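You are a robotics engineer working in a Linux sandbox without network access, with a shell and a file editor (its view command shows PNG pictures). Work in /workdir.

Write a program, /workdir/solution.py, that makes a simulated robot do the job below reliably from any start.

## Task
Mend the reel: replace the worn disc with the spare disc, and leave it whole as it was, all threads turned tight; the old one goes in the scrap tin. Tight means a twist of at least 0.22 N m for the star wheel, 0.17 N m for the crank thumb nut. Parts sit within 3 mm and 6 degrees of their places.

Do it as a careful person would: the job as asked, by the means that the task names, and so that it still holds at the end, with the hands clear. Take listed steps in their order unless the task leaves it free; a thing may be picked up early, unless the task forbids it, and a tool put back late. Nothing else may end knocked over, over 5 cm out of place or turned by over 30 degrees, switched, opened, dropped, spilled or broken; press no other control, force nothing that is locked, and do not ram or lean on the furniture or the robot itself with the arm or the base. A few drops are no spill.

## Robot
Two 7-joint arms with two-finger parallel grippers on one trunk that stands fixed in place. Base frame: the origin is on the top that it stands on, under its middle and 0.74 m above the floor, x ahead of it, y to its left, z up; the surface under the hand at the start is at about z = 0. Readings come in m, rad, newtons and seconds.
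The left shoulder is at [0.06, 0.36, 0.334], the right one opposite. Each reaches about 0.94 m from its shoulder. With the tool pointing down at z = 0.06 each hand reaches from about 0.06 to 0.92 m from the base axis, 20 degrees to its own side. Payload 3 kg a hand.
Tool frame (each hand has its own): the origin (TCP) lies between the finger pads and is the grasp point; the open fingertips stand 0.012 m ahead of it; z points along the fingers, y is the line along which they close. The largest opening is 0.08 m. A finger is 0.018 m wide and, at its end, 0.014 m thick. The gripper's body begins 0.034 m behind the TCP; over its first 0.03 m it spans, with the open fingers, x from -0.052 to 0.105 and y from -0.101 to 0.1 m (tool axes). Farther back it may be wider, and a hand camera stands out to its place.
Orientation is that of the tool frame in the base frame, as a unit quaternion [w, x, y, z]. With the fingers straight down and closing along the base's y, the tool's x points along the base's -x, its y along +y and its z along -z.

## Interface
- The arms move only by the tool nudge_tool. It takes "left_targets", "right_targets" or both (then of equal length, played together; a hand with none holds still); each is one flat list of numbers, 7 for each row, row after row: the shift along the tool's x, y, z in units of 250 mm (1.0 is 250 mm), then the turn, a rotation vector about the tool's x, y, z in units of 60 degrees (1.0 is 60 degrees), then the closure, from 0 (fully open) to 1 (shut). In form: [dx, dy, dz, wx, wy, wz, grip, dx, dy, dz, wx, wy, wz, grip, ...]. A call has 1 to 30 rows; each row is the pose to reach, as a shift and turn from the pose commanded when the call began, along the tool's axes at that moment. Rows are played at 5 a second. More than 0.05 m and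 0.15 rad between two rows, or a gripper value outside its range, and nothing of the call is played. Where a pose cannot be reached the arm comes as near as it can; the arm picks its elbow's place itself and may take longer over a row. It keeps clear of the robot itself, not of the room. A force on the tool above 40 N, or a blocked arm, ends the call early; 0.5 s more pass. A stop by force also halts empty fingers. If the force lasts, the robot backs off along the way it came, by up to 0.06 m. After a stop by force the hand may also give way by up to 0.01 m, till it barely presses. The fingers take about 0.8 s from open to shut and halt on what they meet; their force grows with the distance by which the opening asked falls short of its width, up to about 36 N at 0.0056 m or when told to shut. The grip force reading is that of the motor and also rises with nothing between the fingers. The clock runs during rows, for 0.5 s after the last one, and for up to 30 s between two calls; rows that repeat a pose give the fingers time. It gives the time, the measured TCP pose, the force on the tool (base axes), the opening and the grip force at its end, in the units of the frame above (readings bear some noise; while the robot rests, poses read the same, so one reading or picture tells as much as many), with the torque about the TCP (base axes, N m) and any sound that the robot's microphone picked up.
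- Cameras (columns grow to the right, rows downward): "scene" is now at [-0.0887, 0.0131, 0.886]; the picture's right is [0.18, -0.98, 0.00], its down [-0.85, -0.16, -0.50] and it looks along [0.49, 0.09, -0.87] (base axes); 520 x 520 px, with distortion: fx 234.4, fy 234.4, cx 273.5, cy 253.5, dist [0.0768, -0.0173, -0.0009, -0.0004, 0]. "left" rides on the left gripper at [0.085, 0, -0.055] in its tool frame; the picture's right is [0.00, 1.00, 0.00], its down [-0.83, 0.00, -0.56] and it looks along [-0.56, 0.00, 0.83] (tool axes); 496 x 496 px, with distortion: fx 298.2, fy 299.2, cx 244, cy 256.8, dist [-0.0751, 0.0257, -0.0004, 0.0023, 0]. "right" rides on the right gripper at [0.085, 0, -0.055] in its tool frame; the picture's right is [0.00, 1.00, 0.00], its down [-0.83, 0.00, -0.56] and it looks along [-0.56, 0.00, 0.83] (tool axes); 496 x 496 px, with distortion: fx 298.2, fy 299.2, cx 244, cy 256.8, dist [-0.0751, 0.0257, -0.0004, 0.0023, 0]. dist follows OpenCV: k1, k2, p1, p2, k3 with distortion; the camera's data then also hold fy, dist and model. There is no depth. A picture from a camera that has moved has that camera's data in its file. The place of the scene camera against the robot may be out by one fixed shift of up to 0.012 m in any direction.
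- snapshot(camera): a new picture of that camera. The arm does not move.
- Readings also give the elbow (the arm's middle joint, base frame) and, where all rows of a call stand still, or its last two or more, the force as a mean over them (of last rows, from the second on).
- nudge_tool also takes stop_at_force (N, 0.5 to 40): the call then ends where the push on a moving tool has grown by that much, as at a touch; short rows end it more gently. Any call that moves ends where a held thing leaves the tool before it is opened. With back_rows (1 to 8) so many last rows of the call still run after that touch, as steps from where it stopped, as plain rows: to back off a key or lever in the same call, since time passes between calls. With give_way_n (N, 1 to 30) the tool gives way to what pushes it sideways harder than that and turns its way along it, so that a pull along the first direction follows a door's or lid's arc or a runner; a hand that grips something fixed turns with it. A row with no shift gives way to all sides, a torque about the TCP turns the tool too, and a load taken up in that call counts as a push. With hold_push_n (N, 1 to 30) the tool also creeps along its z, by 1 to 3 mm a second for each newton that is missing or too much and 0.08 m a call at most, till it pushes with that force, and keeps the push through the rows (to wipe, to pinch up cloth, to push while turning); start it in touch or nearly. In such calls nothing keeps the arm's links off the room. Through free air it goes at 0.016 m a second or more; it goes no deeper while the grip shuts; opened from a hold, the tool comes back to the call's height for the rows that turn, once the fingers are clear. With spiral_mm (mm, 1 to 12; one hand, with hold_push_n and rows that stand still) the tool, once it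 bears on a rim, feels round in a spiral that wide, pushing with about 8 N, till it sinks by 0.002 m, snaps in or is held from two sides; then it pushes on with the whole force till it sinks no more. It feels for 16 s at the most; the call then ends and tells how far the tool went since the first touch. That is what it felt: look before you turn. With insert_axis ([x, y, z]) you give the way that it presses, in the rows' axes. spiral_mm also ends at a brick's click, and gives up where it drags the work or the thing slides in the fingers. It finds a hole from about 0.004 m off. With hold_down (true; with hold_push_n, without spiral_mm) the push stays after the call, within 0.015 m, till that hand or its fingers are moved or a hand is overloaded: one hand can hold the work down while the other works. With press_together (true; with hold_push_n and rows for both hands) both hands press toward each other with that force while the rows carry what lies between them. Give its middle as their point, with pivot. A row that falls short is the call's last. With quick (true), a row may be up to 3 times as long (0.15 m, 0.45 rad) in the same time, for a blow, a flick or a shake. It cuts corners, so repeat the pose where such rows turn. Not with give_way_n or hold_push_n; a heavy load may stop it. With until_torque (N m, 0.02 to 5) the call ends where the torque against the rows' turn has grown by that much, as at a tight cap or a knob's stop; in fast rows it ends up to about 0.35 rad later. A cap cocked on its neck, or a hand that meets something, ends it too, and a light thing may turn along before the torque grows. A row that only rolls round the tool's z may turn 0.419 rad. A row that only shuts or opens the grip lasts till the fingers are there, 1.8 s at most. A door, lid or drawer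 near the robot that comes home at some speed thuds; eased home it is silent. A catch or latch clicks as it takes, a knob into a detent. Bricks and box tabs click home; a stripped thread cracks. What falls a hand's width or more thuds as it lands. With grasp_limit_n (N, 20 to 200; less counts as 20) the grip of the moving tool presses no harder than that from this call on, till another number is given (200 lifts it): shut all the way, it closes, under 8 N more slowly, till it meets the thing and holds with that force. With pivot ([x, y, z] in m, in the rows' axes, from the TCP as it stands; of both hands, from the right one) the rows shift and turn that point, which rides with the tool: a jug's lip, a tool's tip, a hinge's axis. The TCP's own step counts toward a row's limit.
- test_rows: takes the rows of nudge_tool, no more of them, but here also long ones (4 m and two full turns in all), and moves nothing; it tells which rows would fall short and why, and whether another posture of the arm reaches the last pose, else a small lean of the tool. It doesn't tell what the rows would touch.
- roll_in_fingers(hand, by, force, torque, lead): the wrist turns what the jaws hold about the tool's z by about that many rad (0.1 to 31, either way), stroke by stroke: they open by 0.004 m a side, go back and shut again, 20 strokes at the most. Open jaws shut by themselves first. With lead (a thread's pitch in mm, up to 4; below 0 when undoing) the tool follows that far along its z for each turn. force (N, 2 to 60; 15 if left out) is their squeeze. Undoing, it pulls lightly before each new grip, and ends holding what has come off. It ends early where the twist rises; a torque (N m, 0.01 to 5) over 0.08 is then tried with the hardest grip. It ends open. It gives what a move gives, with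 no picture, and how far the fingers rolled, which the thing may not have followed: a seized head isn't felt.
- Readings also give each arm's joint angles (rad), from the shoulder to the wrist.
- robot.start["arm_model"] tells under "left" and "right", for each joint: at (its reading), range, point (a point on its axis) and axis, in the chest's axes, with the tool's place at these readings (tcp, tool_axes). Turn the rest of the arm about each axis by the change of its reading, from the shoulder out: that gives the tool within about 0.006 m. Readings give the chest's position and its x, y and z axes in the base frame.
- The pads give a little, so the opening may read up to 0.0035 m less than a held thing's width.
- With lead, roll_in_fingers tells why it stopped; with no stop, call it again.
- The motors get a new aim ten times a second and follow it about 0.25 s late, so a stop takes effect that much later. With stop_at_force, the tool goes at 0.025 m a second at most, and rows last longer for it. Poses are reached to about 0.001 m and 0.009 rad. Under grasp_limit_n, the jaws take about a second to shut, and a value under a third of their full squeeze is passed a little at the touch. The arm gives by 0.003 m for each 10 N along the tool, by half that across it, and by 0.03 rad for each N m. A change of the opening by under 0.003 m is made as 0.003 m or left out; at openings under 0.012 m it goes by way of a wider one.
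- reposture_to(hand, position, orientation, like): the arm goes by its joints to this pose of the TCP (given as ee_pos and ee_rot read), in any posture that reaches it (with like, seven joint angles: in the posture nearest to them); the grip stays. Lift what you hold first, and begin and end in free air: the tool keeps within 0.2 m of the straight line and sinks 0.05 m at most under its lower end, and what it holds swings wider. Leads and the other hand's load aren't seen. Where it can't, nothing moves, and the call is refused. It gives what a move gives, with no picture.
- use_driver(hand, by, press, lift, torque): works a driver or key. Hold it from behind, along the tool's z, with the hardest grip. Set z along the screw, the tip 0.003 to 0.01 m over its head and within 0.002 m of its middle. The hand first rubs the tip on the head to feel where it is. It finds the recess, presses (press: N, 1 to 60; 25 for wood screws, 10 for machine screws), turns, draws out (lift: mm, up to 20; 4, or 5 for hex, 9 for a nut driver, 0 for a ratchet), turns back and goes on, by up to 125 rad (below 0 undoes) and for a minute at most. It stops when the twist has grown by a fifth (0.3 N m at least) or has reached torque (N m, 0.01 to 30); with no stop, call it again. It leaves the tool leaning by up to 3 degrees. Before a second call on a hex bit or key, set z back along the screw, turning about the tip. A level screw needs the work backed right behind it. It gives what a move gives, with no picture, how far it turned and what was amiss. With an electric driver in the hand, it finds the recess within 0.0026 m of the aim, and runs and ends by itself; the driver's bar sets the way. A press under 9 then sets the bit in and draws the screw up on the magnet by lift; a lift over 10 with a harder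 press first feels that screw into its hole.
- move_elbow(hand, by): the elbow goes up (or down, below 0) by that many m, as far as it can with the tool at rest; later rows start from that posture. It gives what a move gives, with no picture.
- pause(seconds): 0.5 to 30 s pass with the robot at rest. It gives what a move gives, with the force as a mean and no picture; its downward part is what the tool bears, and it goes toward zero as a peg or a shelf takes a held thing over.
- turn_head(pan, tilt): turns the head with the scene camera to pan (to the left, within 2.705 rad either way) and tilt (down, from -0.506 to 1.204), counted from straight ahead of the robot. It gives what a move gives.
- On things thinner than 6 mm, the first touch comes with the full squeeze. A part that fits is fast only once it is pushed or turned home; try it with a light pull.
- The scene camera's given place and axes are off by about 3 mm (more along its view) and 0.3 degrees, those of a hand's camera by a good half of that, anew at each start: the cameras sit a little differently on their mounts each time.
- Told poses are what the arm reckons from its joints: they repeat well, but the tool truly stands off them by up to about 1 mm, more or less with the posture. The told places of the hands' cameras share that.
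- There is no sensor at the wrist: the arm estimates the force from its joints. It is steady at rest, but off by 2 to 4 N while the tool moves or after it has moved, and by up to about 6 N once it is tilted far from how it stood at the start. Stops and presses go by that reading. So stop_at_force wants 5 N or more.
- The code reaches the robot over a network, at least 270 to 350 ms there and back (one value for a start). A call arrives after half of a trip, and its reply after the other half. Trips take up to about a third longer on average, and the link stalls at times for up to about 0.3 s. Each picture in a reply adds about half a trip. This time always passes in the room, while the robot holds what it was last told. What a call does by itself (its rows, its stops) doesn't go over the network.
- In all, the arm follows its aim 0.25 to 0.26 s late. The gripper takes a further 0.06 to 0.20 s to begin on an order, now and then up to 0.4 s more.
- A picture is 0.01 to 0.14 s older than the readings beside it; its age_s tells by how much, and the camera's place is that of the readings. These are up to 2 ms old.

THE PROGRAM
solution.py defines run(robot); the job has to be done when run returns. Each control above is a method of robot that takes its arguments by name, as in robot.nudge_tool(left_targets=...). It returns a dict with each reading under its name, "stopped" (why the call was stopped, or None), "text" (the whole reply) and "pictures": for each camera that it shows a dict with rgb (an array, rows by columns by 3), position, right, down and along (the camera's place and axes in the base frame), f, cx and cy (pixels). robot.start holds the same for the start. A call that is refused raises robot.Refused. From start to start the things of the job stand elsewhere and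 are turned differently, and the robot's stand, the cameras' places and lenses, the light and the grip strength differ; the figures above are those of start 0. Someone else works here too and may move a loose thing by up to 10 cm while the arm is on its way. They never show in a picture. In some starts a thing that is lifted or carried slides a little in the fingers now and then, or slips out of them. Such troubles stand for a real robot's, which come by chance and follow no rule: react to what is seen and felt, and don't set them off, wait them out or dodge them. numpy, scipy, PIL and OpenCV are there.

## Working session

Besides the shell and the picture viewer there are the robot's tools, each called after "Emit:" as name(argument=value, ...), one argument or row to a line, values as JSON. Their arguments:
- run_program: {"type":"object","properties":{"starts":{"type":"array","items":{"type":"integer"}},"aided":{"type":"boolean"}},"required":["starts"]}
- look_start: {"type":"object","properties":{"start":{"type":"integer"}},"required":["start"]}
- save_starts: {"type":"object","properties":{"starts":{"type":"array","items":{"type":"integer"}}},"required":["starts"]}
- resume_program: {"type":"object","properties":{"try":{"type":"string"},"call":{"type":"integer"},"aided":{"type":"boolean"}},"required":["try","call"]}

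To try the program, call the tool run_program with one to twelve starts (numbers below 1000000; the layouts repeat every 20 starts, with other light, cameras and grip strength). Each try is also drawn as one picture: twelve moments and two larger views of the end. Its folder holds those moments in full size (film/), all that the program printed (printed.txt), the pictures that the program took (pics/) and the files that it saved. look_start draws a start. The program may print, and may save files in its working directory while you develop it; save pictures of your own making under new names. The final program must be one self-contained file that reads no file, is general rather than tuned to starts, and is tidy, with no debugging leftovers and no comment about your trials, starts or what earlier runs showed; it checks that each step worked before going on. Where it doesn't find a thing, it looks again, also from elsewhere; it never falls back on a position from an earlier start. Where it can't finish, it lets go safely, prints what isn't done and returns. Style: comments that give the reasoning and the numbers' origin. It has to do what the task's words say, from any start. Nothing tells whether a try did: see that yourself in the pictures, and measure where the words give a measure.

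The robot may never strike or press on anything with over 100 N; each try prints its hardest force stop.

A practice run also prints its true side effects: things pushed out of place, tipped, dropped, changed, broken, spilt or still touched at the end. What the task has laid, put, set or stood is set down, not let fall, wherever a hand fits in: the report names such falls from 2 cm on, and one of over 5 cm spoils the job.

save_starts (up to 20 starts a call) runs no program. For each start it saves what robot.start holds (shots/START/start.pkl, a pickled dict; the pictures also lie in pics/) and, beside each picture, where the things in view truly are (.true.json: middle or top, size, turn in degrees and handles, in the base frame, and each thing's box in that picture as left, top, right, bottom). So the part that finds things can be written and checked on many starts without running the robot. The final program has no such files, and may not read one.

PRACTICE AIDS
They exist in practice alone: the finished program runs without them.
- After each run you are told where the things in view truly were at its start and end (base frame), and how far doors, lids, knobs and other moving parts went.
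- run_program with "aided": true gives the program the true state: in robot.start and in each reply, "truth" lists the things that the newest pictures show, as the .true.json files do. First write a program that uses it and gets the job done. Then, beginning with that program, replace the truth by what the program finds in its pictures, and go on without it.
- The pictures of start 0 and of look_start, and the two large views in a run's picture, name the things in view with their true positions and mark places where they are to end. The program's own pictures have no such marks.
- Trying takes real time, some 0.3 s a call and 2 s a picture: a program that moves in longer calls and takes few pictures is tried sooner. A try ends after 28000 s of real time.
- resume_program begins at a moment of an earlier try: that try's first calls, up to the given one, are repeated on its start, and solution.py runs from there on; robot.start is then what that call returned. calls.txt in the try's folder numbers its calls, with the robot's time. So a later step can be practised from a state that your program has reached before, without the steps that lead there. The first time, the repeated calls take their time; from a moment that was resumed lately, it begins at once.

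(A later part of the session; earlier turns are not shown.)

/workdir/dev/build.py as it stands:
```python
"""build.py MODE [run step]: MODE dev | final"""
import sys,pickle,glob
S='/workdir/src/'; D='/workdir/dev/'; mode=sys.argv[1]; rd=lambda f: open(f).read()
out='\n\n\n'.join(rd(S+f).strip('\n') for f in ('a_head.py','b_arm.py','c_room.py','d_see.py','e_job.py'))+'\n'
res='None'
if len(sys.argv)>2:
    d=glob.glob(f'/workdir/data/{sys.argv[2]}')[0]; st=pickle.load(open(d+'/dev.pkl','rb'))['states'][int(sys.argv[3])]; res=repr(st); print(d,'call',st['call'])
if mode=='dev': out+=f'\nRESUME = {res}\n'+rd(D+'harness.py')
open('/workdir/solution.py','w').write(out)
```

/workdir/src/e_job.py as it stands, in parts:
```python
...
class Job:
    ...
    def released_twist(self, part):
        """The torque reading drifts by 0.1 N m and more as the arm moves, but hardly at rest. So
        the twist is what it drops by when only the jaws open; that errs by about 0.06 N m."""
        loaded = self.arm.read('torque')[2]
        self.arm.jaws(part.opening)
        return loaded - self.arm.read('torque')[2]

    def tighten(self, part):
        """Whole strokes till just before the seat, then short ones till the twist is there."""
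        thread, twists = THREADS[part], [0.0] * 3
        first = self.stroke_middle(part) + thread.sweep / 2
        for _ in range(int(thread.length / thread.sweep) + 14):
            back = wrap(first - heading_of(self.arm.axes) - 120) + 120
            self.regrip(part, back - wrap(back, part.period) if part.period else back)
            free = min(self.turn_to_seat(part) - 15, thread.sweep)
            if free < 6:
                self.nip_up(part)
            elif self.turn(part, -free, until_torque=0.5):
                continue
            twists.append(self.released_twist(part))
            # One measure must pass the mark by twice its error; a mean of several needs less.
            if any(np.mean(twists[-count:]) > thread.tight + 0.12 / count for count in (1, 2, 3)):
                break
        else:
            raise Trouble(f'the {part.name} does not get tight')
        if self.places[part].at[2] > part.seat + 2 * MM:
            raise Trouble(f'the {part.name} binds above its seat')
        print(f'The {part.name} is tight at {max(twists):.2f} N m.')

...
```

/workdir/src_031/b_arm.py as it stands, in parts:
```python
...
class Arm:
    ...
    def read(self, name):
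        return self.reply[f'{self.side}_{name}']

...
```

```bash
cd /workdir && python - <<'E'
def sub(f,a,b):
    s=open(f).read(); assert s.count(a)==1,(f,a,s.count(a)); open(f,'w').write(s.replace(a,b))
J='src/e_job.py'
sub(J,"""            # One measure must pass the mark by twice its error; a mean of several needs less.
            if any(np.mean(twists[-count:]) > thread.tight + 0.12 / count for count in (1, 2, 3)):""",
"""            # One measure must pass the mark by far; several in a row, each after more turning, by less.
            if any(np.mean(twists[-count:]) > thread.tight + 0.3 / count ** 2 for count in (1, 2, 3)):""")
sub(J,"that errs by about 0.06 N m.","that errs by about 0.07 N m.")
E
python dev/build.py dev
```

```text
(no output)
```

Emit:
run_program(
  starts=[65,61,47,49,51,54,58,59,42,43,44,46],
  aided=true,
)

```text
start 65: the program ran to its end; ended at 1452 s after 653 calls; force stops 0; side effects: none; picture: runs/033_start65/film.png
truly, at the start (base frame, m): spare disc middle [0.283, -0.096, 0.005], turned 169.0 degrees; drag cover middle [0.352, 0.1, 0.115], turned -90.0 degrees; reel crank middle [0.352, 0.087, 0.18], turned -90.0 degrees; star wheel middle [0.352, 0.098, 0.154], turned -90.0 degrees; crank thumb nut middle [0.352, 0.1, 0.177], turned -90.0 degrees; troll scrap top [0.424, -0.036, 0.004], turned -97.0 degrees; leaflet middle [0.65, 0.019, 0.133], turned -96.0 degrees
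truly, at the end (base frame, m): drag cover middle [0.352, 0.1, 0.115], turned 61.0 degrees; spacer sleeve middle [0.352, 0.101, 0.141], turned -82.0 degrees; reel crank middle [0.352, 0.087, 0.18], turned -90.0 degrees; star wheel middle [0.35, 0.101, 0.154], turned 141.0 degrees; crank thumb nut middle [0.352, 0.1, 0.177], turned -12.0 degrees; worn disc middle [0.422, -0.037, 0.009], turned 121.0 degrees; troll scrap top [0.424, -0.036, 0.004], turned -97.0 degrees; leaflet middle [0.65, 0.019, 0.133], turned -96.0 degrees; scrap tin middle [0.424, -0.036, 0.014], turned -97.0 degrees
    anywhere leaflet snap 1 [0.63, 0.4, 0.35] [ 0.35 -0.26] err [13.5  3.2  0. ] 0.8 tilt 0
    find leaflet snap 2 score 0.55 moved [-15.   -3.8] -0.3 err [-1.5 -0.5  0. ] 0.5 tilt 0
    anywhere reel snap 3 [0.36, 0.16, 0.16] [-0.21 -0.42] err [0.7 0.8 0. ] 0.3 tilt 0
    anywhere scrap tin snap 6 [0.52, 0.52, 0.22] [ 0.38 -0.46] err [-2.6  2.3  0. ] 0.1 tilt None
    anywhere spare disc snap 8 [0.65, 0.65, 0.18] [0.12 0.07] err [-1.5 -0.6  0. ] 0.0 tilt 0
shifts [[-0.6, -2.3, 0.0], [-0.5, -2.1, 0.1], [-0.6, -2.2, 0.0], [-0.4, -2.2, 0.0], [-0.4, -2.1, -0.1], [-0.3, -2.0, 0.1], [-0.3, -2.4, 0.2], [-0.9, -2.4, 0.0], [-0.6, -2.3, 0.1]] shaft [352.38 101.26   0.  ] crank -89.8 {'spare disc': 'err [-0.5  0.1  0. ] 0.0 tilt 0'}
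  twist star wheel 0.84 to seat 0 call 458
The star wheel is tight at 0.84 N m.
  SLIP 474 [ 0.54  -0.301  0.34 ] nudge_tool
Setback: a part slipped out of the fingers
  at ['13 fit crank c461 t1096 sp6'] call 474
    anywhere crank snap 57 [0.54, 0.29, 0.27] [ 0.45 -0.41] err [0.3 1.2 0. ] 0.1 tilt 0
  recovered 486 {}
  twist thumb nut 0.31 to seat 0 call 624
  twist thumb nut 0.04 to seat 0 call 629
  twist thumb nut 0.31 to seat 0 call 640
The thumb nut is tight at 0.31 N m.
The reel is mended, and the worn disc is in the tin.
END ['16 None None c644 t1438 sp6'] calls 653 t 1452.0 cpu 63 elbow y -0.4009 shaft [352.02 100.19] low {'thumb nut': 0.33, 'crank': 0.35, 'scrap tin': 0.46, 'spare disc': 0.36, 'star wheel': 0.39, 'sleeve': 0.34, 'cover': 0.43, 'pressure plate': 0.46, 'worn disc': 0.6}

start 61: the program ran to its end; ended at 1342 s after 651 calls; force stops 0; side effects: none; picture: runs/033_start61/film.png
truly, at the start (base frame, m): spare disc middle [0.777, -0.142, 0.005], turned -66.0 degrees; drag cover middle [0.55, 0.002, 0.115], turned 0.0 degrees; spacer sleeve middle [0.55, 0.002, 0.141], turned 0.0 degrees; reel crank middle [0.563, 0.002, 0.18], turned 0.0 degrees; star wheel middle [0.552, 0.002, 0.154], turned 0.0 degrees; crank thumb nut middle [0.55, 0.002, 0.177], turned 0.0 degrees; troll scrap top [0.703, 0.055, 0.004], turned -143.0 degrees; leaflet middle [0.547, 0.297, 0.133], turned -3.0 degrees
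truly, at the end (base frame, m): spare disc middle [0.551, 0.002, 0.101], turned -92.0 degrees; drag cover middle [0.55, 0.002, 0.115], turned -10.0 degrees; spacer sleeve middle [0.55, 0.001, 0.141], turned 0.0 degrees; reel crank middle [0.563, 0.002, 0.18], turned 0.0 degrees; star wheel middle [0.548, 0.002, 0.154], turned -171.0 degrees; crank thumb nut middle [0.55, 0.002, 0.177], turned 86.0 degrees; worn disc middle [0.705, 0.055, 0.009], turned 163.0 degrees; troll scrap top [0.703, 0.055, 0.004], turned -143.0 degrees; scrap tin middle [0.703, 0.055, 0.014], turned -143.0 degrees; leaflet middle [0.547, 0.297, 0.133], turned -3.0 degrees
    anywhere leaflet snap 1 [0.61, 0.61, 0.61] [ 0.31 -0.38] err [ 4.4 10.1  0. ] -0.1 tilt None
    find leaflet snap 2 score 0.57 moved [ -7.5 -11.9] 0.0 err [-3.1 -1.7  0. ] -0.1 tilt 0
    anywhere reel snap 3 [0.32, 0.15, 0.13] [-0.25 -0.43] err [-1.5  3.8  0. ] 0.5 tilt 0
    anywhere scrap tin snap 6 [0.37, 0.37, 0.18] [ 0.1  -0.44] true [0.703 0.055 0.   ]
    anywhere scrap tin snap 7 [0.61, 0.61, 0.25] [ 0.1  -0.48] err [-2.2  1.5  0. ] -0.3 tilt None
    anywhere spare disc snap 9 [0.58, 0.58, 0.18] [0.17 0.04] err [-1.4  0.9  0. ] -0.0 tilt 0
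shifts [[-1.5, -2.4, 1.6], [-1.4, -3.0, 2.3], [-0.7, -2.7, 2.1], [-1.2, -2.4, 2.0], [-1.3, -2.8, 2.1], [-0.7, -2.8, 2.0], [-0.9, -3.0, 2.3], [-1.1, -2.8, 2.1], [-1.1, -3.0, 2.0], [-1.3, -2.8, 2.2]] shaft [548.75   2.54   0.  ] crank -0.2 {'spare disc': 'err [-0.6  1.4  0. ] -0.0 tilt 0'}
  REFUSED reposture_to it found no way there; nothing moved
  REFUSED reposture_to it found no way there; nothing moved
  REFUSED reposture_to it found no way there; nothing moved
  REFUSED reposture_to it found no way there; nothing moved
  twist star wheel 0.66 to seat 0 call 479
The star wheel is tight at 0.66 N m.
  twist thumb nut 0.24 to seat 0 call 619
  twist thumb nut 0.22 to seat 0 call 626
  twist thumb nut 0.39 to seat 0 call 634
The thumb nut is tight at 0.39 N m.
The reel is mended, and the worn disc is in the tin.
END ['16 None None c638 t1326 sp4'] calls 647 t 1342.2 cpu 48 elbow y -0.397 shaft [549.77   2.57] low {'thumb nut': 0.33, 'crank': 0.34, 'scrap tin': 0.43, 'spare disc': 0.41, 'star wheel': 0.33, 'sleeve': 0.36, 'cover': 0.45, 'pressure plate': 0.54, 'worn disc': 0.57}

start 47: the program ran to its end; ended at 1427 s after 659 calls; force stops 0; side effects: none; picture: runs/033_start47/film.png
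truly, at the start (base frame, m): spare disc middle [0.272, 0.026, 0.005], turned 23.0 degrees; drag cover middle [0.352, 0.1, 0.115], turned -90.0 degrees; reel crank middle [0.352, 0.087, 0.18], turned -90.0 degrees; star wheel middle [0.352, 0.098, 0.154], turned -90.0 degrees; crank thumb nut middle [0.352, 0.1, 0.177], turned -90.0 degrees; troll scrap top [0.256, -0.161, 0.004], turned -147.0 degrees; leaflet middle [0.62, 0.01, 0.133], turned -75.0 degrees
truly, at the end (base frame, m): drag cover middle [0.352, 0.1, 0.115], turned -120.0 degrees; reel crank middle [0.352, 0.087, 0.18], turned -90.0 degrees; star wheel middle [0.35, 0.101, 0.154], turned 141.0 degrees; crank thumb nut middle [0.352, 0.1, 0.177], turned -6.0 degrees; worn disc middle [0.249, -0.156, 0.009], turned 113.0 degrees; troll scrap top [0.256, -0.161, 0.004], turned -147.0 degrees; scrap tin middle [0.256, -0.161, 0.014], turned -147.0 degrees; leaflet middle [0.62, 0.01, 0.133], turned -75.0 degrees
    anywhere leaflet snap 1 [0.57, 0.41, 0.32] [ 0.26 -0.28] err [11.6 -0.   0. ] -0.6 tilt 0
    find leaflet snap 2 score 0.57 moved [-12.7  -0.6] 0.8 err [-1.1 -0.6  0. ] 0.2 tilt 0
    anywhere reel snap 3 [0.33, 0.17, 0.11] [-0.18 -0.41] err [3.  0.3 0. ] 0.2 tilt 0
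    anywhere scrap tin snap 6 [0.62, 0.62, 0.53] [ 0.19 -0.49] err [ 1.6 -0.9  0. ] 0.6 tilt None
    anywhere spare disc snap 8 [0.67, 0.67, 0.67] [0.08 0.11] err [ 1.8 -0.9  0. ] -0.0 tilt 0
shifts [[0.8, -0.2, -2.5], [1.3, -0.9, -2.4], [1.1, -0.4, -2.4], [0.9, -0.5, -2.1], [1.1, -0.7, -2.0], [1.3, -0.8, -2.5], [0.8, -0.2, -2.4], [0.7, 0.2, -2.5], [1.0, -0.1, -2.7]] shaft [352.6  100.43   0.  ] crank -90.0 {'spare disc': 'err [ 1.5 -1.3  0. ] -0.0 tilt 0'}
Setback: the star wheel does not go down the shaft
  at ['12 fit star wheel c388 t854 sp1'] call 415
  recovered 430 {}
  twist star wheel 0.63 to seat 0 call 489
The star wheel is tight at 0.63 N m.
  twist thumb nut 0.13 to seat 0 call 630
  twist thumb nut 0.28 to seat 0 call 637
  twist thumb nut 0.42 to seat 0 call 646
The thumb nut is tight at 0.42 N m.
The reel is mended, and the worn disc is in the tin.
END ['16 None None c650 t1415 sp7'] calls 659 t 1427.3 cpu 40 elbow y -0.406 shaft [352.44  99.89] low {'thumb nut': 0.33, 'crank': 0.35, 'scrap tin': 0.41, 'spare disc': 0.41, 'star wheel': 0.33, 'sleeve': 0.33, 'cover': 0.44, 'pressure plate': 0.5, 'worn disc': 0.6}

start 49: the program ran to its end; ended at 1860 s after 549 calls; force stops 0; side effects: none; picture: runs/033_start49/film.png
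truly, at the start (base frame, m): spare disc middle [0.332, 0.005, 0.005], turned -41.0 degrees; drag cover middle [0.302, 0.15, 0.115], turned -90.0 degrees; reel crank middle [0.302, 0.137, 0.18], turned -90.0 degrees; star wheel middle [0.302, 0.148, 0.154], turned -90.0 degrees; crank thumb nut middle [0.302, 0.15, 0.177], turned -90.0 degrees; troll scrap top [0.378, -0.116, 0.004], turned -75.0 degrees; leaflet middle [0.572, 0.197, 0.133], turned -86.0 degrees
truly, at the end (base frame, m): spare disc middle [0.332, 0.005, 0.005], turned -41.0 degrees; drag cover middle [0.302, 0.15, 0.115], turned -90.0 degrees; reel crank middle [0.436, -0.049, 0.011], turned 127.0 degrees; star wheel middle [0.302, 0.148, 0.154], turned -90.0 degrees; crank thumb nut middle [0.56, -0.1, 0.008], turned 63.0 degrees; troll scrap top [0.378, -0.121, 0.004], turned -76.0 degrees
898294 -0.002     ]
    anywhere crank snap 93 [0.29, 0.27, 0.26] [-0.05 -0.  ] err [535.  180.3   2. ] -124.9 tilt 94
    find crank snap 94 score 0.16 moved [ 4.  -3.6] 0.0 err [539.  176.7   2. ] -124.9 tilt 94
    anywhere crank snap 95 [0.29, 0.28, 0.28] [0.03 0.  ] err [518.9 -91.    2. ] 55.8 tilt 94
    find crank snap 96 score 0.18 moved [-5.7 -1.7] -3.7 err [513.2 -92.7   2. ] 52.1 tilt 94
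Setback: the crank is nowhere to be seen
  at ['1 remove crank c152 t301 sp0'] call 478
    anywhere crank snap 98 [0.26, 0.26, 0.25] [-0.07 -0.01] true [ 0.44352269 -0.05898294 -0.002     ]
    anywhere crank snap 99 [0.26, 0.25, 0.24] [-0.11 -0.09] true [ 0.44352269 -0.05898294 -0.002     ]
    anywhere crank snap 100 [0.31, 0.3, 0.26] [-0.14 -0.16] err [-14.4 -60.1   2. ] -22.5 tilt 94
    find crank snap 101 score 0.19 moved [-3.   9.4] -1.4 err [-17.4 -50.7   2. ] -24.0 tilt 94
    anywhere crank snap 102 [0.31, 0.31, 0.3] [-0.  0.] err [338.  364.7   2. ] -129.7 tilt 94
    find crank snap 103 score 0.24 moved [15.4 -9. ] -0.4 err [353.4 355.7   2. ] -130.1 tilt 94
    anywhere crank snap 104 [0.27, 0.26, 0.24] [ 0.11 -0.25] true [ 0.44352269 -0.05898294 -0.002     ]
    anywhere crank snap 105 [0.29, 0.28, 0.28] [-0.01  0.  ] err [ 389.  -280.3    2. ] -126.3 tilt 94
    find crank snap 106 score 0.19 moved [ 5.3 -7.7] -1.2 err [ 394.3 -288.     2. ] -127.5 tilt 94
    anywhere crank snap 107 [0.35, 0.28, 0.25] [ 0.46 -0.4 ] err [-98.6 -57.2   2. ] 155.0 tilt 94
    find crank snap 108 score 0.25 moved [ 3.3 -3.3] 0.0 err [-95.3 -60.5   2. ] 155.0 tilt 94
    anywhere crank snap 109 [0.29, 0.26, 0.26] [-0.4  -0.02] err [-22.5 -58.8   2. ] -20.2 tilt 94
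    find crank snap 110 score 0.23 moved [-12.5  -6.4] -5.2 err [-35.1 -65.2   2. ] -25.4 tilt 94
    anywhere crank snap 111 [0.29, 0.27, 0.26] [-0.05 -0.  ] err [536.  180.8   2. ] -124.4 tilt 94
    find crank snap 112 score 0.16 moved [-2.6 -4.2] -0.6 err [533.4 176.6   2. ] -124.9 tilt 94
    anywhere crank snap 113 [0.29, 0.29, 0.29] [ 0.   -0.01] err [ 542.5 -279.2    2. ] 51.1 tilt 94
    find crank snap 114 score 0.22 moved [ 1.  -7.5] -0.5 err [ 543.5 -286.7    2. ] 50.6 tilt 94
Stopped, as the crank is nowhere to be seen. Not in place: worn disc, spare disc, pressure plate, cover, sleeve, star wheel, crank, thumb nut.
END ['1 remove crank c152 t301 sp0'] calls 549 t 1859.9 cpu 1016 elbow y -0.387 shaft [302.76 149.45] low {'thumb nut': 0.37, 'crank': 0.35, 'scrap tin': 0.46, 'spare disc': 0.54}

start 51: the program ran to its end; ended at 887 s after 480 calls; force stops 0; side effects: none; picture: runs/033_start51/film.png
truly, at the start (base frame, m): spare disc middle [0.282, 0.08, 0.005], turned 166.0 degrees; drag cover middle [0.352, 0.1, 0.115], turned -90.0 degrees; reel crank middle [0.352, 0.087, 0.18], turned -90.0 degrees; star wheel middle [0.352, 0.098, 0.154], turned -90.0 degrees; crank thumb nut middle [0.352, 0.1, 0.177], turned -90.0 degrees; troll scrap top [0.365, -0.131, 0.004], turned -166.0 degrees; leaflet middle [0.639, 0.096, 0.133], turned -83.0 degrees
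truly, at the end (base frame, m): spare disc middle [0.282, 0.08, 0.005], turned 166.0 degrees; drag cover middle [0.352, 0.1, 0.115], turned -90.0 degrees; reel crank middle [0.492, -0.281, 0.019], turned 0.0 degrees; star wheel middle [0.498, -0.362, 0.006], turned -134.0 degrees; troll scrap top [0.365, -0.131, 0.004], turned -166.0 degrees; leaflet middle [0.64, 0.097, 0.133], turned -83.0 degrees
ywhere sleeve snap 69 [0.24, 0.22, 0.21] [-0.13  0.02] true False
Setback: the sleeve is nowhere to be seen
  at ['3 remove sleeve c230 t513 sp0'] call 402
    find thumb nut snap 70 score 0.21 moved [-13.2  -3. ] 0.0 err [-13.3  -2.4   0. ] 0.0 tilt 0
    find star wheel snap 71 score 0.24 moved [0.  1.2] 0.0 err [-0.1  2.1  0. ] 0.5 tilt 0
    anywhere sleeve snap 73 [0.17, 0.16, 0.16] [-0.2   0.23] true [ 0.532 -0.159 -0.003]
    anywhere sleeve snap 74 [0.17, 0.17, 0.15] [ 0.27 -0.05] true [ 0.532 -0.159 -0.003]
    anywhere sleeve snap 75 [0.2, 0.18, 0.14] [-0.07  0.  ] true [ 0.532 -0.159 -0.003]
    anywhere sleeve snap 76 [0.23, 0.19, 0.18] [ 0.2  -0.23] true [ 0.532 -0.159 -0.003]
    anywhere sleeve snap 77 [0.24, 0.24, 0.21] [-0.01  0.06] true False
    anywhere sleeve snap 78 [0.17, 0.15, 0.14] [-0.25  0.  ] true [ 0.532 -0.159 -0.003]
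    anywhere sleeve snap 79 [0.23, 0.23, 0.22] [ 0.44 -0.43] true [ 0.532 -0.159 -0.003]
    anywhere sleeve snap 80 [0.26, 0.2, 0.2] [-0.26  0.03] true [ 0.532 -0.159 -0.003]
    anywhere sleeve snap 81 [0.16, 0.15, 0.13] [ 0.28 -0.36] true [ 0.532 -0.159 -0.003]
    anywhere sleeve snap 82 [0.23, 0.22, 0.2] [-0.12  0.01] true False
Setback: the sleeve is nowhere to be seen
  at ['3 remove sleeve c230 t513 sp0'] call 442
    anywhere sleeve snap 85 [0.21, 0.21, 0.16] [-0.2   0.21] true [ 0.532 -0.159 -0.003]
    anywhere sleeve snap 86 [0.17, 0.14, 0.14] [-0.27 -0.03] true [ 0.532 -0.159 -0.003]
    anywhere sleeve snap 87 [0.21, 0.17, 0.14] [-0.05  0.01] true [ 0.532 -0.159 -0.003]
    anywhere sleeve snap 88 [0.21, 0.18, 0.18] [ 0.2  -0.21] true [ 0.532 -0.159 -0.003]
    anywhere sleeve snap 89 [0.24, 0.23, 0.19] [-0.    0.06] true False
    anywhere sleeve snap 90 [0.19, 0.17, 0.17] [-0.19 -0.02] true [ 0.532 -0.159 -0.003]
    anywhere sleeve snap 91 [0.23, 0.23, 0.18] [ 0.44 -0.43] true [ 0.532 -0.159 -0.003]
    anywhere sleeve snap 92 [0.27, 0.2, 0.19] [-0.28  0.03] true [ 0.532 -0.159 -0.003]
    anywhere sleeve snap 93 [0.16, 0.15, 0.15] [ 0.4  -0.47] true [ 0.532 -0.159 -0.003]
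    anywhere sleeve snap 94 [0.24, 0.21, 0.21] [-0.14  0.02] true False
Stopped, as the sleeve is nowhere to be seen. Not in place: worn disc, spare disc, pressure plate, cover, sleeve, star wheel, crank, thumb nut.
END ['3 remove sleeve c230 t513 sp0'] calls 480 t 887.0 cpu 54 elbow y -0.3891 shaft [352.04 100.17] low {'thumb nut': 0.35, 'crank': 0.37, 'scrap tin': 0.48, 'spare disc': 0.56, 'star wheel': 0.33, 'sleeve': 0.66}

start 54: the program ran to its end; ended at 820 s after 383 calls; force stops 0; side effects: none; picture: runs/033_start54/film.png
truly, at the start (base frame, m): spare disc middle [0.745, 0.009, 0.005], turned -89.0 degrees; drag cover middle [0.55, 0.002, 0.115], turned 0.0 degrees; spacer sleeve middle [0.55, 0.002, 0.141], turned 0.0 degrees; reel crank middle [0.563, 0.002, 0.18], turned 0.0 degrees; star wheel middle [0.552, 0.002, 0.154], turned 0.0 degrees; crank thumb nut middle [0.55, 0.002, 0.177], turned 0.0 degrees; troll scrap top [0.879, -0.131, 0.004], turned 176.0 degrees; leaflet middle [0.546, 0.27, 0.133], turned -7.0 degrees
truly, at the end (base frame, m): spare disc middle [0.745, 0.009, 0.005], turned -89.0 degrees; pressure plate middle [0.42, -0.08, 0.008], turned 5.0 degrees; drag cover middle [0.5, -0.28, 0.018], turned -135.0 degrees; spacer sleeve middle [0.481, -0.16, 0.008], turned 2.0 degrees; reel crank middle [0.608, -0.136, 0.019], turned 160.0 degrees; star wheel middle [0.561, -0.198, 0.006], turned 58.0 degrees; crank thumb nut middle [0.5, -0.1, 0.008], turned 82.0 degrees; worn disc middle [0.641, -0.261, 0.005], turned 155.0 degrees; troll scrap top [0.879, -0.131, 0.004], turned 176.0 degrees; scrap tin middle [0.879, -0.131, 0.014], turned 176.0 degrees
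eaflet snap 1 [0.57, 0.57, 0.29] [ 0.29 -0.37] err [-4.   1.6  0. ] -0.1 tilt None
    find leaflet snap 2 score 0.72 moved [ 3.8 -2.2] -0.3 err [-0.2 -0.6  0. ] -0.4 tilt 0
    anywhere reel snap 3 [0.34, 0.14, 0.13] [-0.26 -0.44] err [-0.   2.2  0. ] 0.1 tilt 0
    anywhere scrap tin snap 6 [0.5, 0.5, 0.21] [-0.11 -0.42] err [-2.1 -0.3  0. ] -0.3 tilt None
    anywhere spare disc snap 8 [0.53, 0.52, 0.19] [0.15 0.03] err [ 0.3 -1.   0. ] -0.0 tilt 0
shifts [[0.3, 0.4, -1.4], [0.1, 0.2, -0.9], [0.7, 0.4, -0.5], [0.4, 0.6, -1.0], [0.2, 0.4, -1.1], [0.5, 0.4, -1.2], [0.7, 0.4, -1.0], [0.9, 0.1, -1.0], [0.3, 0.2, -0.8]] shaft [548.89   2.03   0.  ] crank 0.0 {'spare disc': 'err [0.  0.7 0. ] -0.0 tilt 0'}
  REFUSED reposture_to it found no way there; nothing moved
  REFUSED reposture_to it found no way there; nothing moved
Setback: the hand cannot get at the worn disc
  at ['9 scrap worn disc c319 t693 sp1'] call 319
    find worn disc snap 30 score 0.03 moved [-0.9 16.9] 0.0 err [-1.5 17.9  0. ] 0.0 tilt 0
  recovered 330 {}
Setback: the hand cannot get at the worn disc
  at ['10 scrap worn disc c330 t716 sp1'] call 330
    find worn disc snap 33 score 0.03 moved [ 0.7 19. ] 0.0 err [ 1.4 19.6  0. ] 0.0 tilt 0
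  recovered 340 {}
Setback: the hand cannot get at the worn disc
  at ['11 scrap worn disc c340 t735 sp1'] call 340
    find worn disc snap 36 score 0.02 moved [-6.  15.7] 0.0 err [-6.3 15.3  0. ] 0.0 tilt 0
  recovered 350 {}
Setback: the hand cannot get at the worn disc
  at ['12 scrap worn disc c350 t754 sp1'] call 350
    find worn disc snap 39 score 0.03 moved [ 0.  17.3] 0.0 err [-1.8 18.3  0. ] 0.0 tilt 0
  recovered 360 {}
Setback: the hand cannot get at the worn disc
  at ['13 scrap worn disc c360 t774 sp1'] call 360
    find worn disc snap 42 score 0.03 moved [ 4.5 19.4] 0.0 err [ 2.7 20.3  0. ] 0.0 tilt 0
  recovered 370 {}
Setback: the hand cannot get at the worn disc
  at ['14 scrap worn disc c370 t796 sp1'] call 370
    find worn disc snap 45 score 0.02 moved [-2.3 17.8] 0.0 err [-1.7 18.7  0. ] 0.0 tilt 0
  recovered 380 {}
Stopped, as the hand cannot get at the worn disc. Not in place: worn disc, spare disc, pressure plate, cover, sleeve, star wheel, crank, thumb nut.
END ['15 scrap worn disc c380 t814 sp1'] calls 381 t 819.9 cpu 67 elbow y -0.37 shaft [549.45   1.99] low {'thumb nut': 0.32, 'crank': 0.49, 'scrap tin': 0.58, 'spare disc': 0.38, 'star wheel': 0.39, 'sleeve': 0.3, 'cover': 0.6, 'pressure plate': 0.59, 'worn disc': 0.55}

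start 58: the program ran to its end; ended at 1360 s after 654 calls; force stops 0; side effects: none; picture: runs/033_start58/film.png
truly, at the start (base frame, m): spare disc middle [0.313, -0.058, 0.005], turned 117.0 degrees; drag cover middle [0.302, 0.05, 0.115], turned -90.0 degrees; reel crank middle [0.302, 0.037, 0.18], turned -90.0 degrees; star wheel middle [0.302, 0.048, 0.154], turned -90.0 degrees; crank thumb nut middle [0.302, 0.05, 0.177], turned -90.0 degrees; troll scrap top [0.172, 0.004, 0.004], turned 115.0 degrees; leaflet middle [0.577, 0.157, 0.133], turned -106.0 degrees
truly, at the end (base frame, m): drag cover middle [0.302, 0.05, 0.115], turned -90.0 degrees; spacer sleeve middle [0.301, 0.05, 0.141], turned 34.0 degrees; reel crank middle [0.302, 0.037, 0.18], turned -91.0 degrees; star wheel middle [0.3, 0.051, 0.154], turned 141.0 degrees; crank thumb nut middle [0.302, 0.05, 0.177], turned -20.0 degrees; worn disc middle [0.161, 0.001, 0.009], turned 172.0 degrees; troll scrap top [0.172, 0.004, 0.004], turned 115.0 degrees; scrap tin middle [0.172, 0.004, 0.014], turned 115.0 degrees
    anywhere leaflet snap 1 [0.53, 0.34, 0.28] [ 0.23 -0.26] err [19.2 -2.3  0. ] 0.1 tilt None
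    find leaflet snap 2 score 0.51 moved [-20.9   2.1] -0.2 err [-1.7 -0.2  0. ] -0.1 tilt 0
    anywhere reel snap 3 [0.35, 0.15, 0.13] [-0.18 -0.4 ] err [2.2 0.8 0. ] -0.1 tilt 0
    anywhere scrap tin snap 6 [0.58, 0.25, 0.22] [ 0.51 -0.45] err [ 1.3 -0.5  0. ] 0.1 tilt None
    anywhere spare disc snap 8 [0.69, 0.21, 0.19] [0.09 0.12] err [ 0.6 -0.4  0. ] 0.0 tilt 0
shifts [[-0.6, -0.9, 2.7], [-0.6, -0.6, 2.7], [-0.7, -0.5, 2.7], [-0.8, -0.9, 2.6], [-0.7, -0.7, 2.9], [-0.5, -0.6, 2.6], [-0.5, -0.9, 2.8], [-0.6, -1.2, 2.6], [-0.7, -1.1, 2.6]] shaft [302.54  50.66   0.  ] crank -90.0 {'spare disc': 'err [ 0.3 -0.4  0. ] 0.0 tilt 0'}
  twist star wheel 0.74 to seat 0 call 491
The star wheel is tight at 0.74 N m.
  twist thumb nut 0.22 to seat 0 call 634
  twist thumb nut 0.30 to seat 0 call 641
The thumb nut is tight at 0.30 N m.
The reel is mended, and the worn disc is in the tin.
END ['17 None None c645 t1347 sp4'] calls 654 t 1359.4 cpu 55 elbow y -0.3999 shaft [302.    49.95] low {'thumb nut': 0.33, 'crank': 0.33, 'scrap tin': 0.46, 'spare disc': 0.44, 'star wheel': 0.39, 'sleeve': 0.35, 'cover': 0.38, 'pressure plate': 0.61, 'worn disc': 0.45}

start 59: the program ran to its end; ended at 1498 s after 678 calls; force stops 0; side effects: none; picture: runs/033_start59/film.png
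truly, at the start (base frame, m): spare disc middle [0.425, -0.081, 0.005], turned 88.0 degrees; drag cover middle [0.352, 0.1, 0.115], turned -90.0 degrees; reel crank middle [0.352, 0.087, 0.18], turned -90.0 degrees; star wheel middle [0.352, 0.098, 0.154], turned -90.0 degrees; crank thumb nut middle [0.352, 0.1, 0.177], turned -90.0 degrees; troll scrap top [0.313, -0.13, 0.004], turned 4.0 degrees; leaflet middle [0.614, 0.1, 0.133], turned -78.0 degrees
truly, at the end (base frame, m): spare disc middle [0.353, 0.101, 0.1], turned -126.0 degrees; drag cover middle [0.351, 0.101, 0.115], turned -80.0 degrees; reel crank middle [0.352, 0.087, 0.18], turned -90.0 degrees; star wheel middle [0.353, 0.102, 0.154], turned 57.0 degrees; crank thumb nut middle [0.352, 0.1, 0.177], turned -9.0 degrees; worn disc middle [0.312, -0.132, 0.009], turned -110.0 degrees; troll scrap top [0.313, -0.13, 0.004], turned 4.0 degrees; scrap tin middle [0.313, -0.13, 0.014], turned 4.0 degrees; leaflet middle [0.614, 0.1, 0.133], turned -78.0 degrees
    anywhere leaflet snap 1 [0.66, 0.66, 0.28] [ 0.25 -0.27] err [-5.3 -4.7  0. ] 0.2 tilt 0
    find leaflet snap 2 score 0.73 moved [3.2 4.3] 0.2 err [-2.1 -0.4  0. ] 0.4 tilt 0
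    anywhere reel snap 3 [0.38, 0.18, 0.14] [-0.18 -0.45] err [ 1.8 -0.1  0. ] 0.2 tilt 0
    anywhere scrap tin snap 6 [0.62, 0.4, 0.27] [-0.01 -0.47] err [0.3 1.  0. ] -0.9 tilt None
    anywhere spare disc snap 8 [0.68, 0.68, 0.21] [0.13 0.07] err [-0.2 -0.7  0. ] 0.0 tilt 0
shifts [[0.1, -0.5, -0.2], [0.3, -1.1, -0.4], [-0.1, -0.7, -0.8], [0.5, -0.8, -0.4], [0.0, -0.6, -0.6], [0.6, -0.7, -0.8], [0.2, -0.4, -0.6], [-0.1, -0.8, -0.4], [0.1, -0.6, -0.3]] shaft [352.1  100.68   0.  ] crank -90.2 {'spare disc': 'err [ 0.  -0.2  0. ] 0.0 tilt 0'}
Setback: the fingers met something over the star wheel
  at ['12 fit star wheel c394 t897 sp4'] call 402
    find crank snap 49 score 0.07 moved [-19.2  10.6] 18.4 err [ 49.9 -12.3   0. ] 17.4 tilt 0
    find star wheel snap 49 score 0.29 moved [-0.5  0. ] 0.0 err [-0.4 -0.1  0. ] -0.4 tilt 0
    find crank snap 51 score 0.07 moved [-0.6  9. ] -13.0 err [ 68.6 -13.8   0. ] -14.0 tilt 0
    anywhere crank snap 52 [0.57, 0.41, 0.28] [ 0.48 -0.4 ] err [-0.6 -0.9  0. ] 0.3 tilt 0
  recovered 420 {}
  twist star wheel 0.32 to seat 0 call 482
  twist star wheel 0.68 to seat 0 call 487
The star wheel is tight at 0.68 N m.
  SLIP 502 [ 0.471 -0.199  0.054] nudge_tool
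Setback: a part slipped out of the fingers
  at ['14 fit crank c490 t1142 sp4'] call 502
    anywhere crank snap 64 [0.61, 0.39, 0.3] [ 0.28 -0.39] err [ 0.4 -0.8  0. ] -0.0 tilt 0
  recovered 518 {}
  twist thumb nut 0.25 to seat 0 call 655
  twist thumb nut 0.19 to seat 0 call 660
  twist thumb nut 0.25 to seat 0 call 665
The thumb nut is tight at 0.25 N m.
The reel is mended, and the worn disc is in the tin.
END ['17 None None c669 t1484 sp4'] calls 678 t 1497.8 cpu 82 elbow y -0.406 shaft [352.02 100.1 ] low {'thumb nut': 0.33, 'crank': 0.35, 'scrap tin': 0.49, 'spare disc': 0.41, 'star wheel': 0.43, 'sleeve': 0.3, 'cover': 0.48, 'pressure plate': 0.52, 'worn disc': 0.61}

start 42: the program ran to its end; ended at 1372 s after 647 calls; force stops 0; side effects: none; picture: runs/033_start42/film.png
truly, at the start (base frame, m): spare disc middle [0.554, -0.118, 0.005], turned -75.0 degrees; drag cover middle [0.55, 0.002, 0.115], turned 0.0 degrees; spacer sleeve middle [0.55, 0.002, 0.141], turned 0.0 degrees; reel crank middle [0.563, 0.002, 0.18], turned 0.0 degrees; star wheel middle [0.552, 0.002, 0.154], turned 0.0 degrees; crank thumb nut middle [0.55, 0.002, 0.177], turned 0.0 degrees; troll scrap top [0.753, -0.048, 0.004], turned 172.0 degrees; leaflet middle [0.465, 0.312, 0.133], turned 3.0 degrees
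truly, at the end (base frame, m): drag cover middle [0.55, 0.001, 0.115], turned 0.0 degrees; reel crank middle [0.563, 0.002, 0.18], turned 0.0 degrees; star wheel middle [0.548, 0.002, 0.154], turned -170.0 degrees; crank thumb nut middle [0.55, 0.002, 0.177], turned 95.0 degrees; worn disc middle [0.749, -0.058, 0.009], turned 77.0 degrees; troll scrap top [0.753, -0.048, 0.004], turned 172.0 degrees; scrap tin middle [0.753, -0.048, 0.014], turned 172.0 degrees; leaflet middle [0.465, 0.312, 0.133], turned 3.0 degrees
    anywhere leaflet snap 1 [0.56, 0.55, 0.27] [ 0.24 -0.36] err [-2.3  6.7  0. ] -0.2 tilt 0
    find leaflet snap 2 score 0.63 moved [ 0.8 -8.1] -0.2 err [-1.5 -1.5  0. ] -0.4 tilt 0
    anywhere reel snap 3 [0.34, 0.18, 0.15] [-0.26 -0.43] err [-0.8  2.9  0. ] 0.8 tilt 0
    anywhere scrap tin snap 6 [0.66, 0.66, 0.43] [-0.05 -0.46] err [-1.7  0.   0. ] -0.6 tilt None
    anywhere spare disc snap 8 [0.66, 0.18, 0.17] [0.12 0.1 ] err [-1.   0.5  0. ] -0.0 tilt 0
shifts [[-2.2, -1.6, 0.3], [-1.6, -1.0, 1.2], [-2.0, -1.1, 0.9], [-1.8, -0.9, 0.7], [-2.0, -1.3, 0.8], [-1.8, -1.1, 0.8], [-2.0, -1.5, 0.7], [-2.1, -1.4, 0.3], [-1.8, -1.0, 0.2]] shaft [548.91   2.48   0.  ] crank 0.0 {'spare disc': 'err [-0.5 -0.2  0. ] -0.0 tilt 0'}
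  SLIP 165 [ 0.7   -0.22   0.131] nudge_tool
Setback: a part slipped out of the fingers
  at ['1 remove crank c152 t305 sp0'] call 165
    anywhere crank snap 15 [0.55, 0.4, 0.3] [ 0.68 -0.5 ] err [-1.2  0.7  0. ] 0.2 tilt 0
  recovered 181 {}
  REFUSED reposture_to it found no way there; nothing moved
  REFUSED reposture_to it found no way there; nothing moved
  REFUSED reposture_to it found no way there; nothing moved
  REFUSED reposture_to it found no way there; nothing moved
  REFUSED reposture_to it found no way there; nothing moved
  REFUSED reposture_to it found no way there; nothing moved
  REFUSED reposture_to it found no way there; nothing moved
  REFUSED reposture_to it found no way there; nothing moved
  REFUSED reposture_to it found no way there; nothing moved
  REFUSED reposture_to it found no way there; nothing moved
  twist star wheel 0.60 to seat 0 call 479
The star wheel is tight at 0.60 N m.
  twist thumb nut 0.19 to seat 0 call 619
  twist thumb nut 0.36 to seat 0 call 624
The thumb nut is tight at 0.36 N m.
The reel is mended, and the worn disc is in the tin.
END ['16 None None c628 t1360 sp1'] calls 637 t 1372.0 cpu 64 elbow y -0.3881 shaft [549.81   2.24] low {'thumb nut': 0.33, 'crank': 0.4, 'scrap tin': 0.45, 'spare disc': 0.41, 'star wheel': 0.36, 'sleeve': 0.32, 'cover': 0.47, 'pressure plate': 0.58, 'worn disc': 0.49}

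start 43: the program ran to its end; ended at 1447 s after 675 calls; force stops 0; side effects: none; picture: runs/033_start43/film.png
truly, at the start (base frame, m): spare disc middle [0.207, -0.069, 0.005], turned 92.0 degrees; drag cover middle [0.352, 0.1, 0.115], turned -90.0 degrees; reel crank middle [0.352, 0.087, 0.18], turned -90.0 degrees; star wheel middle [0.352, 0.098, 0.154], turned -90.0 degrees; crank thumb nut middle [0.352, 0.1, 0.177], turned -90.0 degrees; troll scrap top [0.406, -0.123, 0.004], turned -111.0 degrees; leaflet middle [0.619, -0.011, 0.133], turned -99.0 degrees
truly, at the end (base frame, m): drag cover middle [0.352, 0.1, 0.115], turned 31.0 degrees; spacer sleeve middle [0.352, 0.1, 0.141], turned 98.0 degrees; reel crank middle [0.352, 0.087, 0.18], turned -90.0 degrees; star wheel middle [0.353, 0.098, 0.154], turned -75.0 degrees; crank thumb nut middle [0.352, 0.1, 0.177], turned -9.0 degrees; worn disc middle [0.415, -0.127, 0.009], turned -44.0 degrees; troll scrap top [0.406, -0.123, 0.004], turned -111.0 degrees; leaflet middle [0.619, -0.011, 0.133], turned -99.0 degrees; scrap tin middle [0.406, -0.123, 0.014], turned -111.0 degrees
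    anywhere leaflet snap 1 [0.67, 0.34, 0.26] [ 0.38 -0.27] err [-5.5  2.7  0. ] 0.5 tilt 0
    find leaflet snap 2 score 0.70 moved [ 3.8 -2.7] -0.5 err [-1.7 -0.   0. ] 0.1 tilt 0
    anywhere reel snap 3 [0.37, 0.19, 0.15] [-0.19 -0.43] err [1.  0.3 0. ] -0.2 tilt 0
    anywhere scrap tin snap 6 [0.58, 0.33, 0.24] [ 0.23 -0.47] err [-1.8  1.3  0. ] 0.2 tilt None
    anywhere spare disc snap 8 [0.61, 0.61, 0.2] [0.13 0.08] err [-0.8  1.1  0. ] 0.0 tilt 0
shifts [[0.7, -1.4, 0.0], [0.8, -1.6, -0.3], [0.1, -1.3, 0.3], [0.4, -1.6, 0.1], [0.5, -1.6, 0.2], [0.2, -1.8, 0.5], [0.7, -2.0, 0.4], [0.6, -1.5, 0.3], [0.6, -1.8, 0.2]] shaft [352.15 101.19   0.  ] crank -90.3 {'spare disc': 'err [-0.3  0.6  0. ] 0.0 tilt 0'}
  REFUSED reposture_to it found no way there; nothing moved
  twist star wheel 0.75 to seat 0 call 450
The star wheel is tight at 0.75 N m.
    find crank snap 56 score 0.20 moved [0.7 4.9] -0.3 err [0.7 1.6 3.9] -0.5 tilt 1
Setback: the crank sits awry in the fingers
  at ['13 fit crank c453 t1060 sp3'] call 470
  recovered 491 {}
  twist thumb nut 0.14 to seat 0 call 626
  twist thumb nut 0.22 to seat 0 call 635
  twist thumb nut 0.17 to seat 0 call 641
  twist thumb nut 0.21 to seat 0 call 646
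  twist thumb nut 0.19 to seat 0 call 651
  twist thumb nut 0.38 to seat 0 call 661
The thumb nut is tight at 0.38 N m.
The reel is mended, and the worn disc is in the tin.
END ['16 None None c665 t1434 sp3'] calls 674 t 1446.4 cpu 61 elbow y -0.3911 shaft [351.66 100.33] low {'thumb nut': 0.33, 'crank': 0.37, 'scrap tin': 0.46, 'spare disc': 0.39, 'star wheel': 0.34, 'sleeve': 0.32, 'cover': 0.43, 'pressure plate': 0.56, 'worn disc': 0.6}

start 44: the program ran to its end; ended at 1374 s after 637 calls; force stops 0; side effects: none; picture: runs/033_start44/film.png
truly, at the start (base frame, m): spare disc middle [0.699, -0.135, 0.005], turned -60.0 degrees; drag cover middle [0.55, 0.002, 0.115], turned 0.0 degrees; spacer sleeve middle [0.55, 0.002, 0.141], turned 0.0 degrees; reel crank middle [0.563, 0.002, 0.18], turned 0.0 degrees; star wheel middle [0.552, 0.002, 0.154], turned 0.0 degrees; crank thumb nut middle [0.55, 0.002, 0.177], turned 0.0 degrees; troll scrap top [0.712, 0.055, 0.004], turned 11.0 degrees; leaflet middle [0.642, 0.305, 0.133], turned 2.0 degrees; scrap tin middle [0.712, 0.055, 0.014], turned 11.0 degrees
truly, at the end (base frame, m): spare disc middle [0.551, 0.002, 0.101], turned -85.0 degrees; drag cover middle [0.55, 0.002, 0.115], turned 0.0 degrees; spacer sleeve middle [0.55, 0.002, 0.141], turned 54.0 degrees; reel crank middle [0.563, 0.002, 0.18], turned 0.0 degrees; star wheel middle [0.548, 0.002, 0.154], turned -171.0 degrees; crank thumb nut middle [0.55, 0.002, 0.177], turned 81.0 degrees; worn disc middle [0.715, 0.043, 0.009], turned -123.0 degrees; troll scrap top [0.712, 0.055, 0.004], turned 11.0 degrees; scrap tin middle [0.712, 0.055, 0.014], turned 11.0 degrees; leaflet middle [0.642, 0.305, 0.133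], turned 2.0 degrees
    anywhere leaflet snap 1 [0.53, 0.53, 0.32] [ 0.33 -0.4 ] err [ 2.4 -9.9  0. ] -0.4 tilt None
    find leaflet snap 2 score 0.70 moved [-1.5  9. ] 0.6 err [ 0.9 -0.9  0. ] 0.2 tilt None
    anywhere reel snap 3 [0.35, 0.17, 0.13] [-0.24 -0.44] err [0.  1.4 0. ] 0.3 tilt 0
    anywhere scrap tin snap 6 [0.51, 0.32, 0.22] [ 0.08 -0.44] err [-1.5 -1.1  0. ] -1.2 tilt None
    anywhere spare disc snap 8 [0.65, 0.65, 0.19] [0.19 0.03] err [ 0.6 -0.5  0. ] -0.0 tilt 0
shifts [[-0.8, -0.8, 2.2], [-1.0, -0.9, 2.4], [-0.5, -0.5, 2.3], [-0.7, -1.1, 2.5], [-0.8, -1.2, 2.3], [-0.9, -0.7, 2.3], [-0.8, -1.1, 2.1], [-0.4, -1.2, 2.3], [-0.8, -1.1, 2.3]] shaft [548.78   1.94   0.  ] crank 0.1 {'spare disc': 'err [-0.  -0.5  0. ] -0.0 tilt 0'}
  REFUSED reposture_to it found no way there; nothing moved
  REFUSED reposture_to it found no way there; nothing moved
  REFUSED reposture_to it found no way there; nothing moved
  REFUSED reposture_to it found no way there; nothing moved
  REFUSED reposture_to it found no way there; nothing moved
  REFUSED reposture_to it found no way there; nothing moved
  REFUSED reposture_to it found no way there; nothing moved
  REFUSED reposture_to it found no way there; nothing moved
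  REFUSED reposture_to it found no way there; nothing moved
  REFUSED reposture_to it found no way there; nothing moved
  twist star wheel 0.81 to seat 0 call 469
The star wheel is tight at 0.81 N m.
  twist thumb nut 0.17 to seat 0 call 609
  twist thumb nut 0.40 to seat 0 call 614
The thumb nut is tight at 0.40 N m.
The reel is mended, and the worn disc is in the tin.
END ['16 None None c618 t1361 sp1'] calls 627 t 1373.6 cpu 46 elbow y -0.3903 shaft [549.69   1.8 ] low {'thumb nut': 0.3, 'crank': 0.35, 'scrap tin': 0.46, 'spare disc': 0.46, 'star wheel': 0.33, 'sleeve': 0.38, 'cover': 0.4, 'pressure plate': 0.56, 'worn disc': 0.48}

start 46: the program ran to its end; ended at 1442 s after 680 calls; force stops 0; side effects: none; picture: runs/033_start46/film.png
truly, at the start (base frame, m): spare disc middle [0.607, -0.113, 0.005], turned 160.0 degrees; drag cover middle [0.55, 0.002, 0.115], turned 0.0 degrees; spacer sleeve middle [0.55, 0.002, 0.141], turned 0.0 degrees; reel crank middle [0.563, 0.002, 0.18], turned 0.0 degrees; star wheel middle [0.552, 0.002, 0.154], turned 0.0 degrees; crank thumb nut middle [0.55, 0.002, 0.177], turned 0.0 degrees; troll scrap top [0.718, -0.011, 0.004], turned -12.0 degrees; leaflet middle [0.539, 0.29, 0.133], turned 4.0 degrees
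truly, at the end (base frame, m): drag cover middle [0.55, 0.002, 0.115], turned 0.0 degrees; spacer sleeve middle [0.55, 0.002, 0.141], turned 38.0 degrees; reel crank middle [0.563, 0.002, 0.18], turned 0.0 degrees; star wheel middle [0.548, 0.002, 0.154], turned -169.0 degrees; crank thumb nut middle [0.55, 0.002, 0.177], turned 73.0 degrees; worn disc middle [0.714, -0.022, 0.009], turned 105.0 degrees; troll scrap top [0.718, -0.011, 0.004], turned -12.0 degrees; scrap tin middle [0.718, -0.011, 0.014], turned -12.0 degrees; leaflet middle [0.539, 0.29, 0.133], turned 4.0 degrees
    anywhere leaflet snap 1 [0.59, 0.58, 0.58] [ 0.25 -0.37] err [8.5 4.1 0. ] 0.3 tilt None
    find leaflet snap 2 score 0.70 moved [-10.   -5.2] 0.0 err [-1.5 -1.1  0. ] 0.3 tilt 0
    anywhere reel snap 3 [0.31, 0.13, 0.11] [-0.25 -0.43] err [0.8 2.5 0. ] 0.5 tilt 0
    anywhere scrap tin snap 6 [0.57, 0.36, 0.23] [ 0.14 -0.47] err [ 0.3 -0.2  0. ] -0.9 tilt None
    anywhere spare disc snap 8 [0.72, 0.2, 0.2] [0.15 0.07] err [ 1.2 -0.2  0. ] 0.0 tilt 0
shifts [[0.0, -0.3, 0.1], [0.3, -0.5, -0.4], [0.3, -0.3, -0.2], [0.0, -0.4, -0.3], [0.0, -0.7, 0.2], [-0.1, -0.5, -0.6], [-0.1, -0.6, 0.3], [0.4, -0.4, 0.0], [0.0, -0.2, 0.1]] shaft [549.12   1.96   0.  ] crank 0.1 {'spare disc': 'err [ 0.4 -0.2  0. ] 0.0 tilt 0'}
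  REFUSED reposture_to it found no way there; nothing moved
  REFUSED reposture_to it found no way there; nothing moved
  REFUSED reposture_to it found no way there; nothing moved
  REFUSED reposture_to it found no way there; nothing moved
  REFUSED reposture_to it found no way there; nothing moved
  REFUSED reposture_to it found no way there; nothing moved
  REFUSED reposture_to it found no way there; nothing moved
  REFUSED reposture_to it found no way there; nothing moved
  REFUSED reposture_to it found no way there; nothing moved
  REFUSED reposture_to it found no way there; nothing moved
    find worn disc snap 25 score 0.02 moved [-9.4 -3. ] 0.0 err [-75.2  43.9   0. ] 0.0 tilt 0
Setback: the worn disc is not where it was
  at ['8 scrap worn disc c299 t700 sp1'] call 305
    find worn disc snap 28 score 0.03 moved [8.5 9.9] 0.0 err [-57.2  56.8   0. ] 0.0 tilt 0
    find worn disc snap 29 score 0.06 moved [-12.9  -8.2] 0.0 err [-78.6  38.7   0. ] 0.0 tilt 0
    anywhere worn disc snap 30 [0.68, 0.21, 0.21] [-0.46 -0.31] err [1.5 0.7 0. ] 0.0 tilt 0
  recovered 326 {}
  twist star wheel 0.78 to seat 0 call 494
The star wheel is tight at 0.78 N m.
  twist thumb nut 0.15 to seat 0 call 634
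  twist thumb nut 0.33 to seat 0 call 644
  twist thumb nut 0.46 to seat 0 call 657
The thumb nut is tight at 0.46 N m.
The reel is mended, and the worn disc is in the tin.
END ['17 None None c661 t1429 sp1'] calls 670 t 1441.8 cpu 44 elbow y -0.4071 shaft [549.74   1.78] low {'thumb nut': 0.34, 'crank': 0.39, 'scrap tin': 0.45, 'spare disc': 0.41, 'star wheel': 0.32, 'sleeve': 0.35, 'cover': 0.44, 'pressure plate': 0.57, 'worn disc': 0.48}
```

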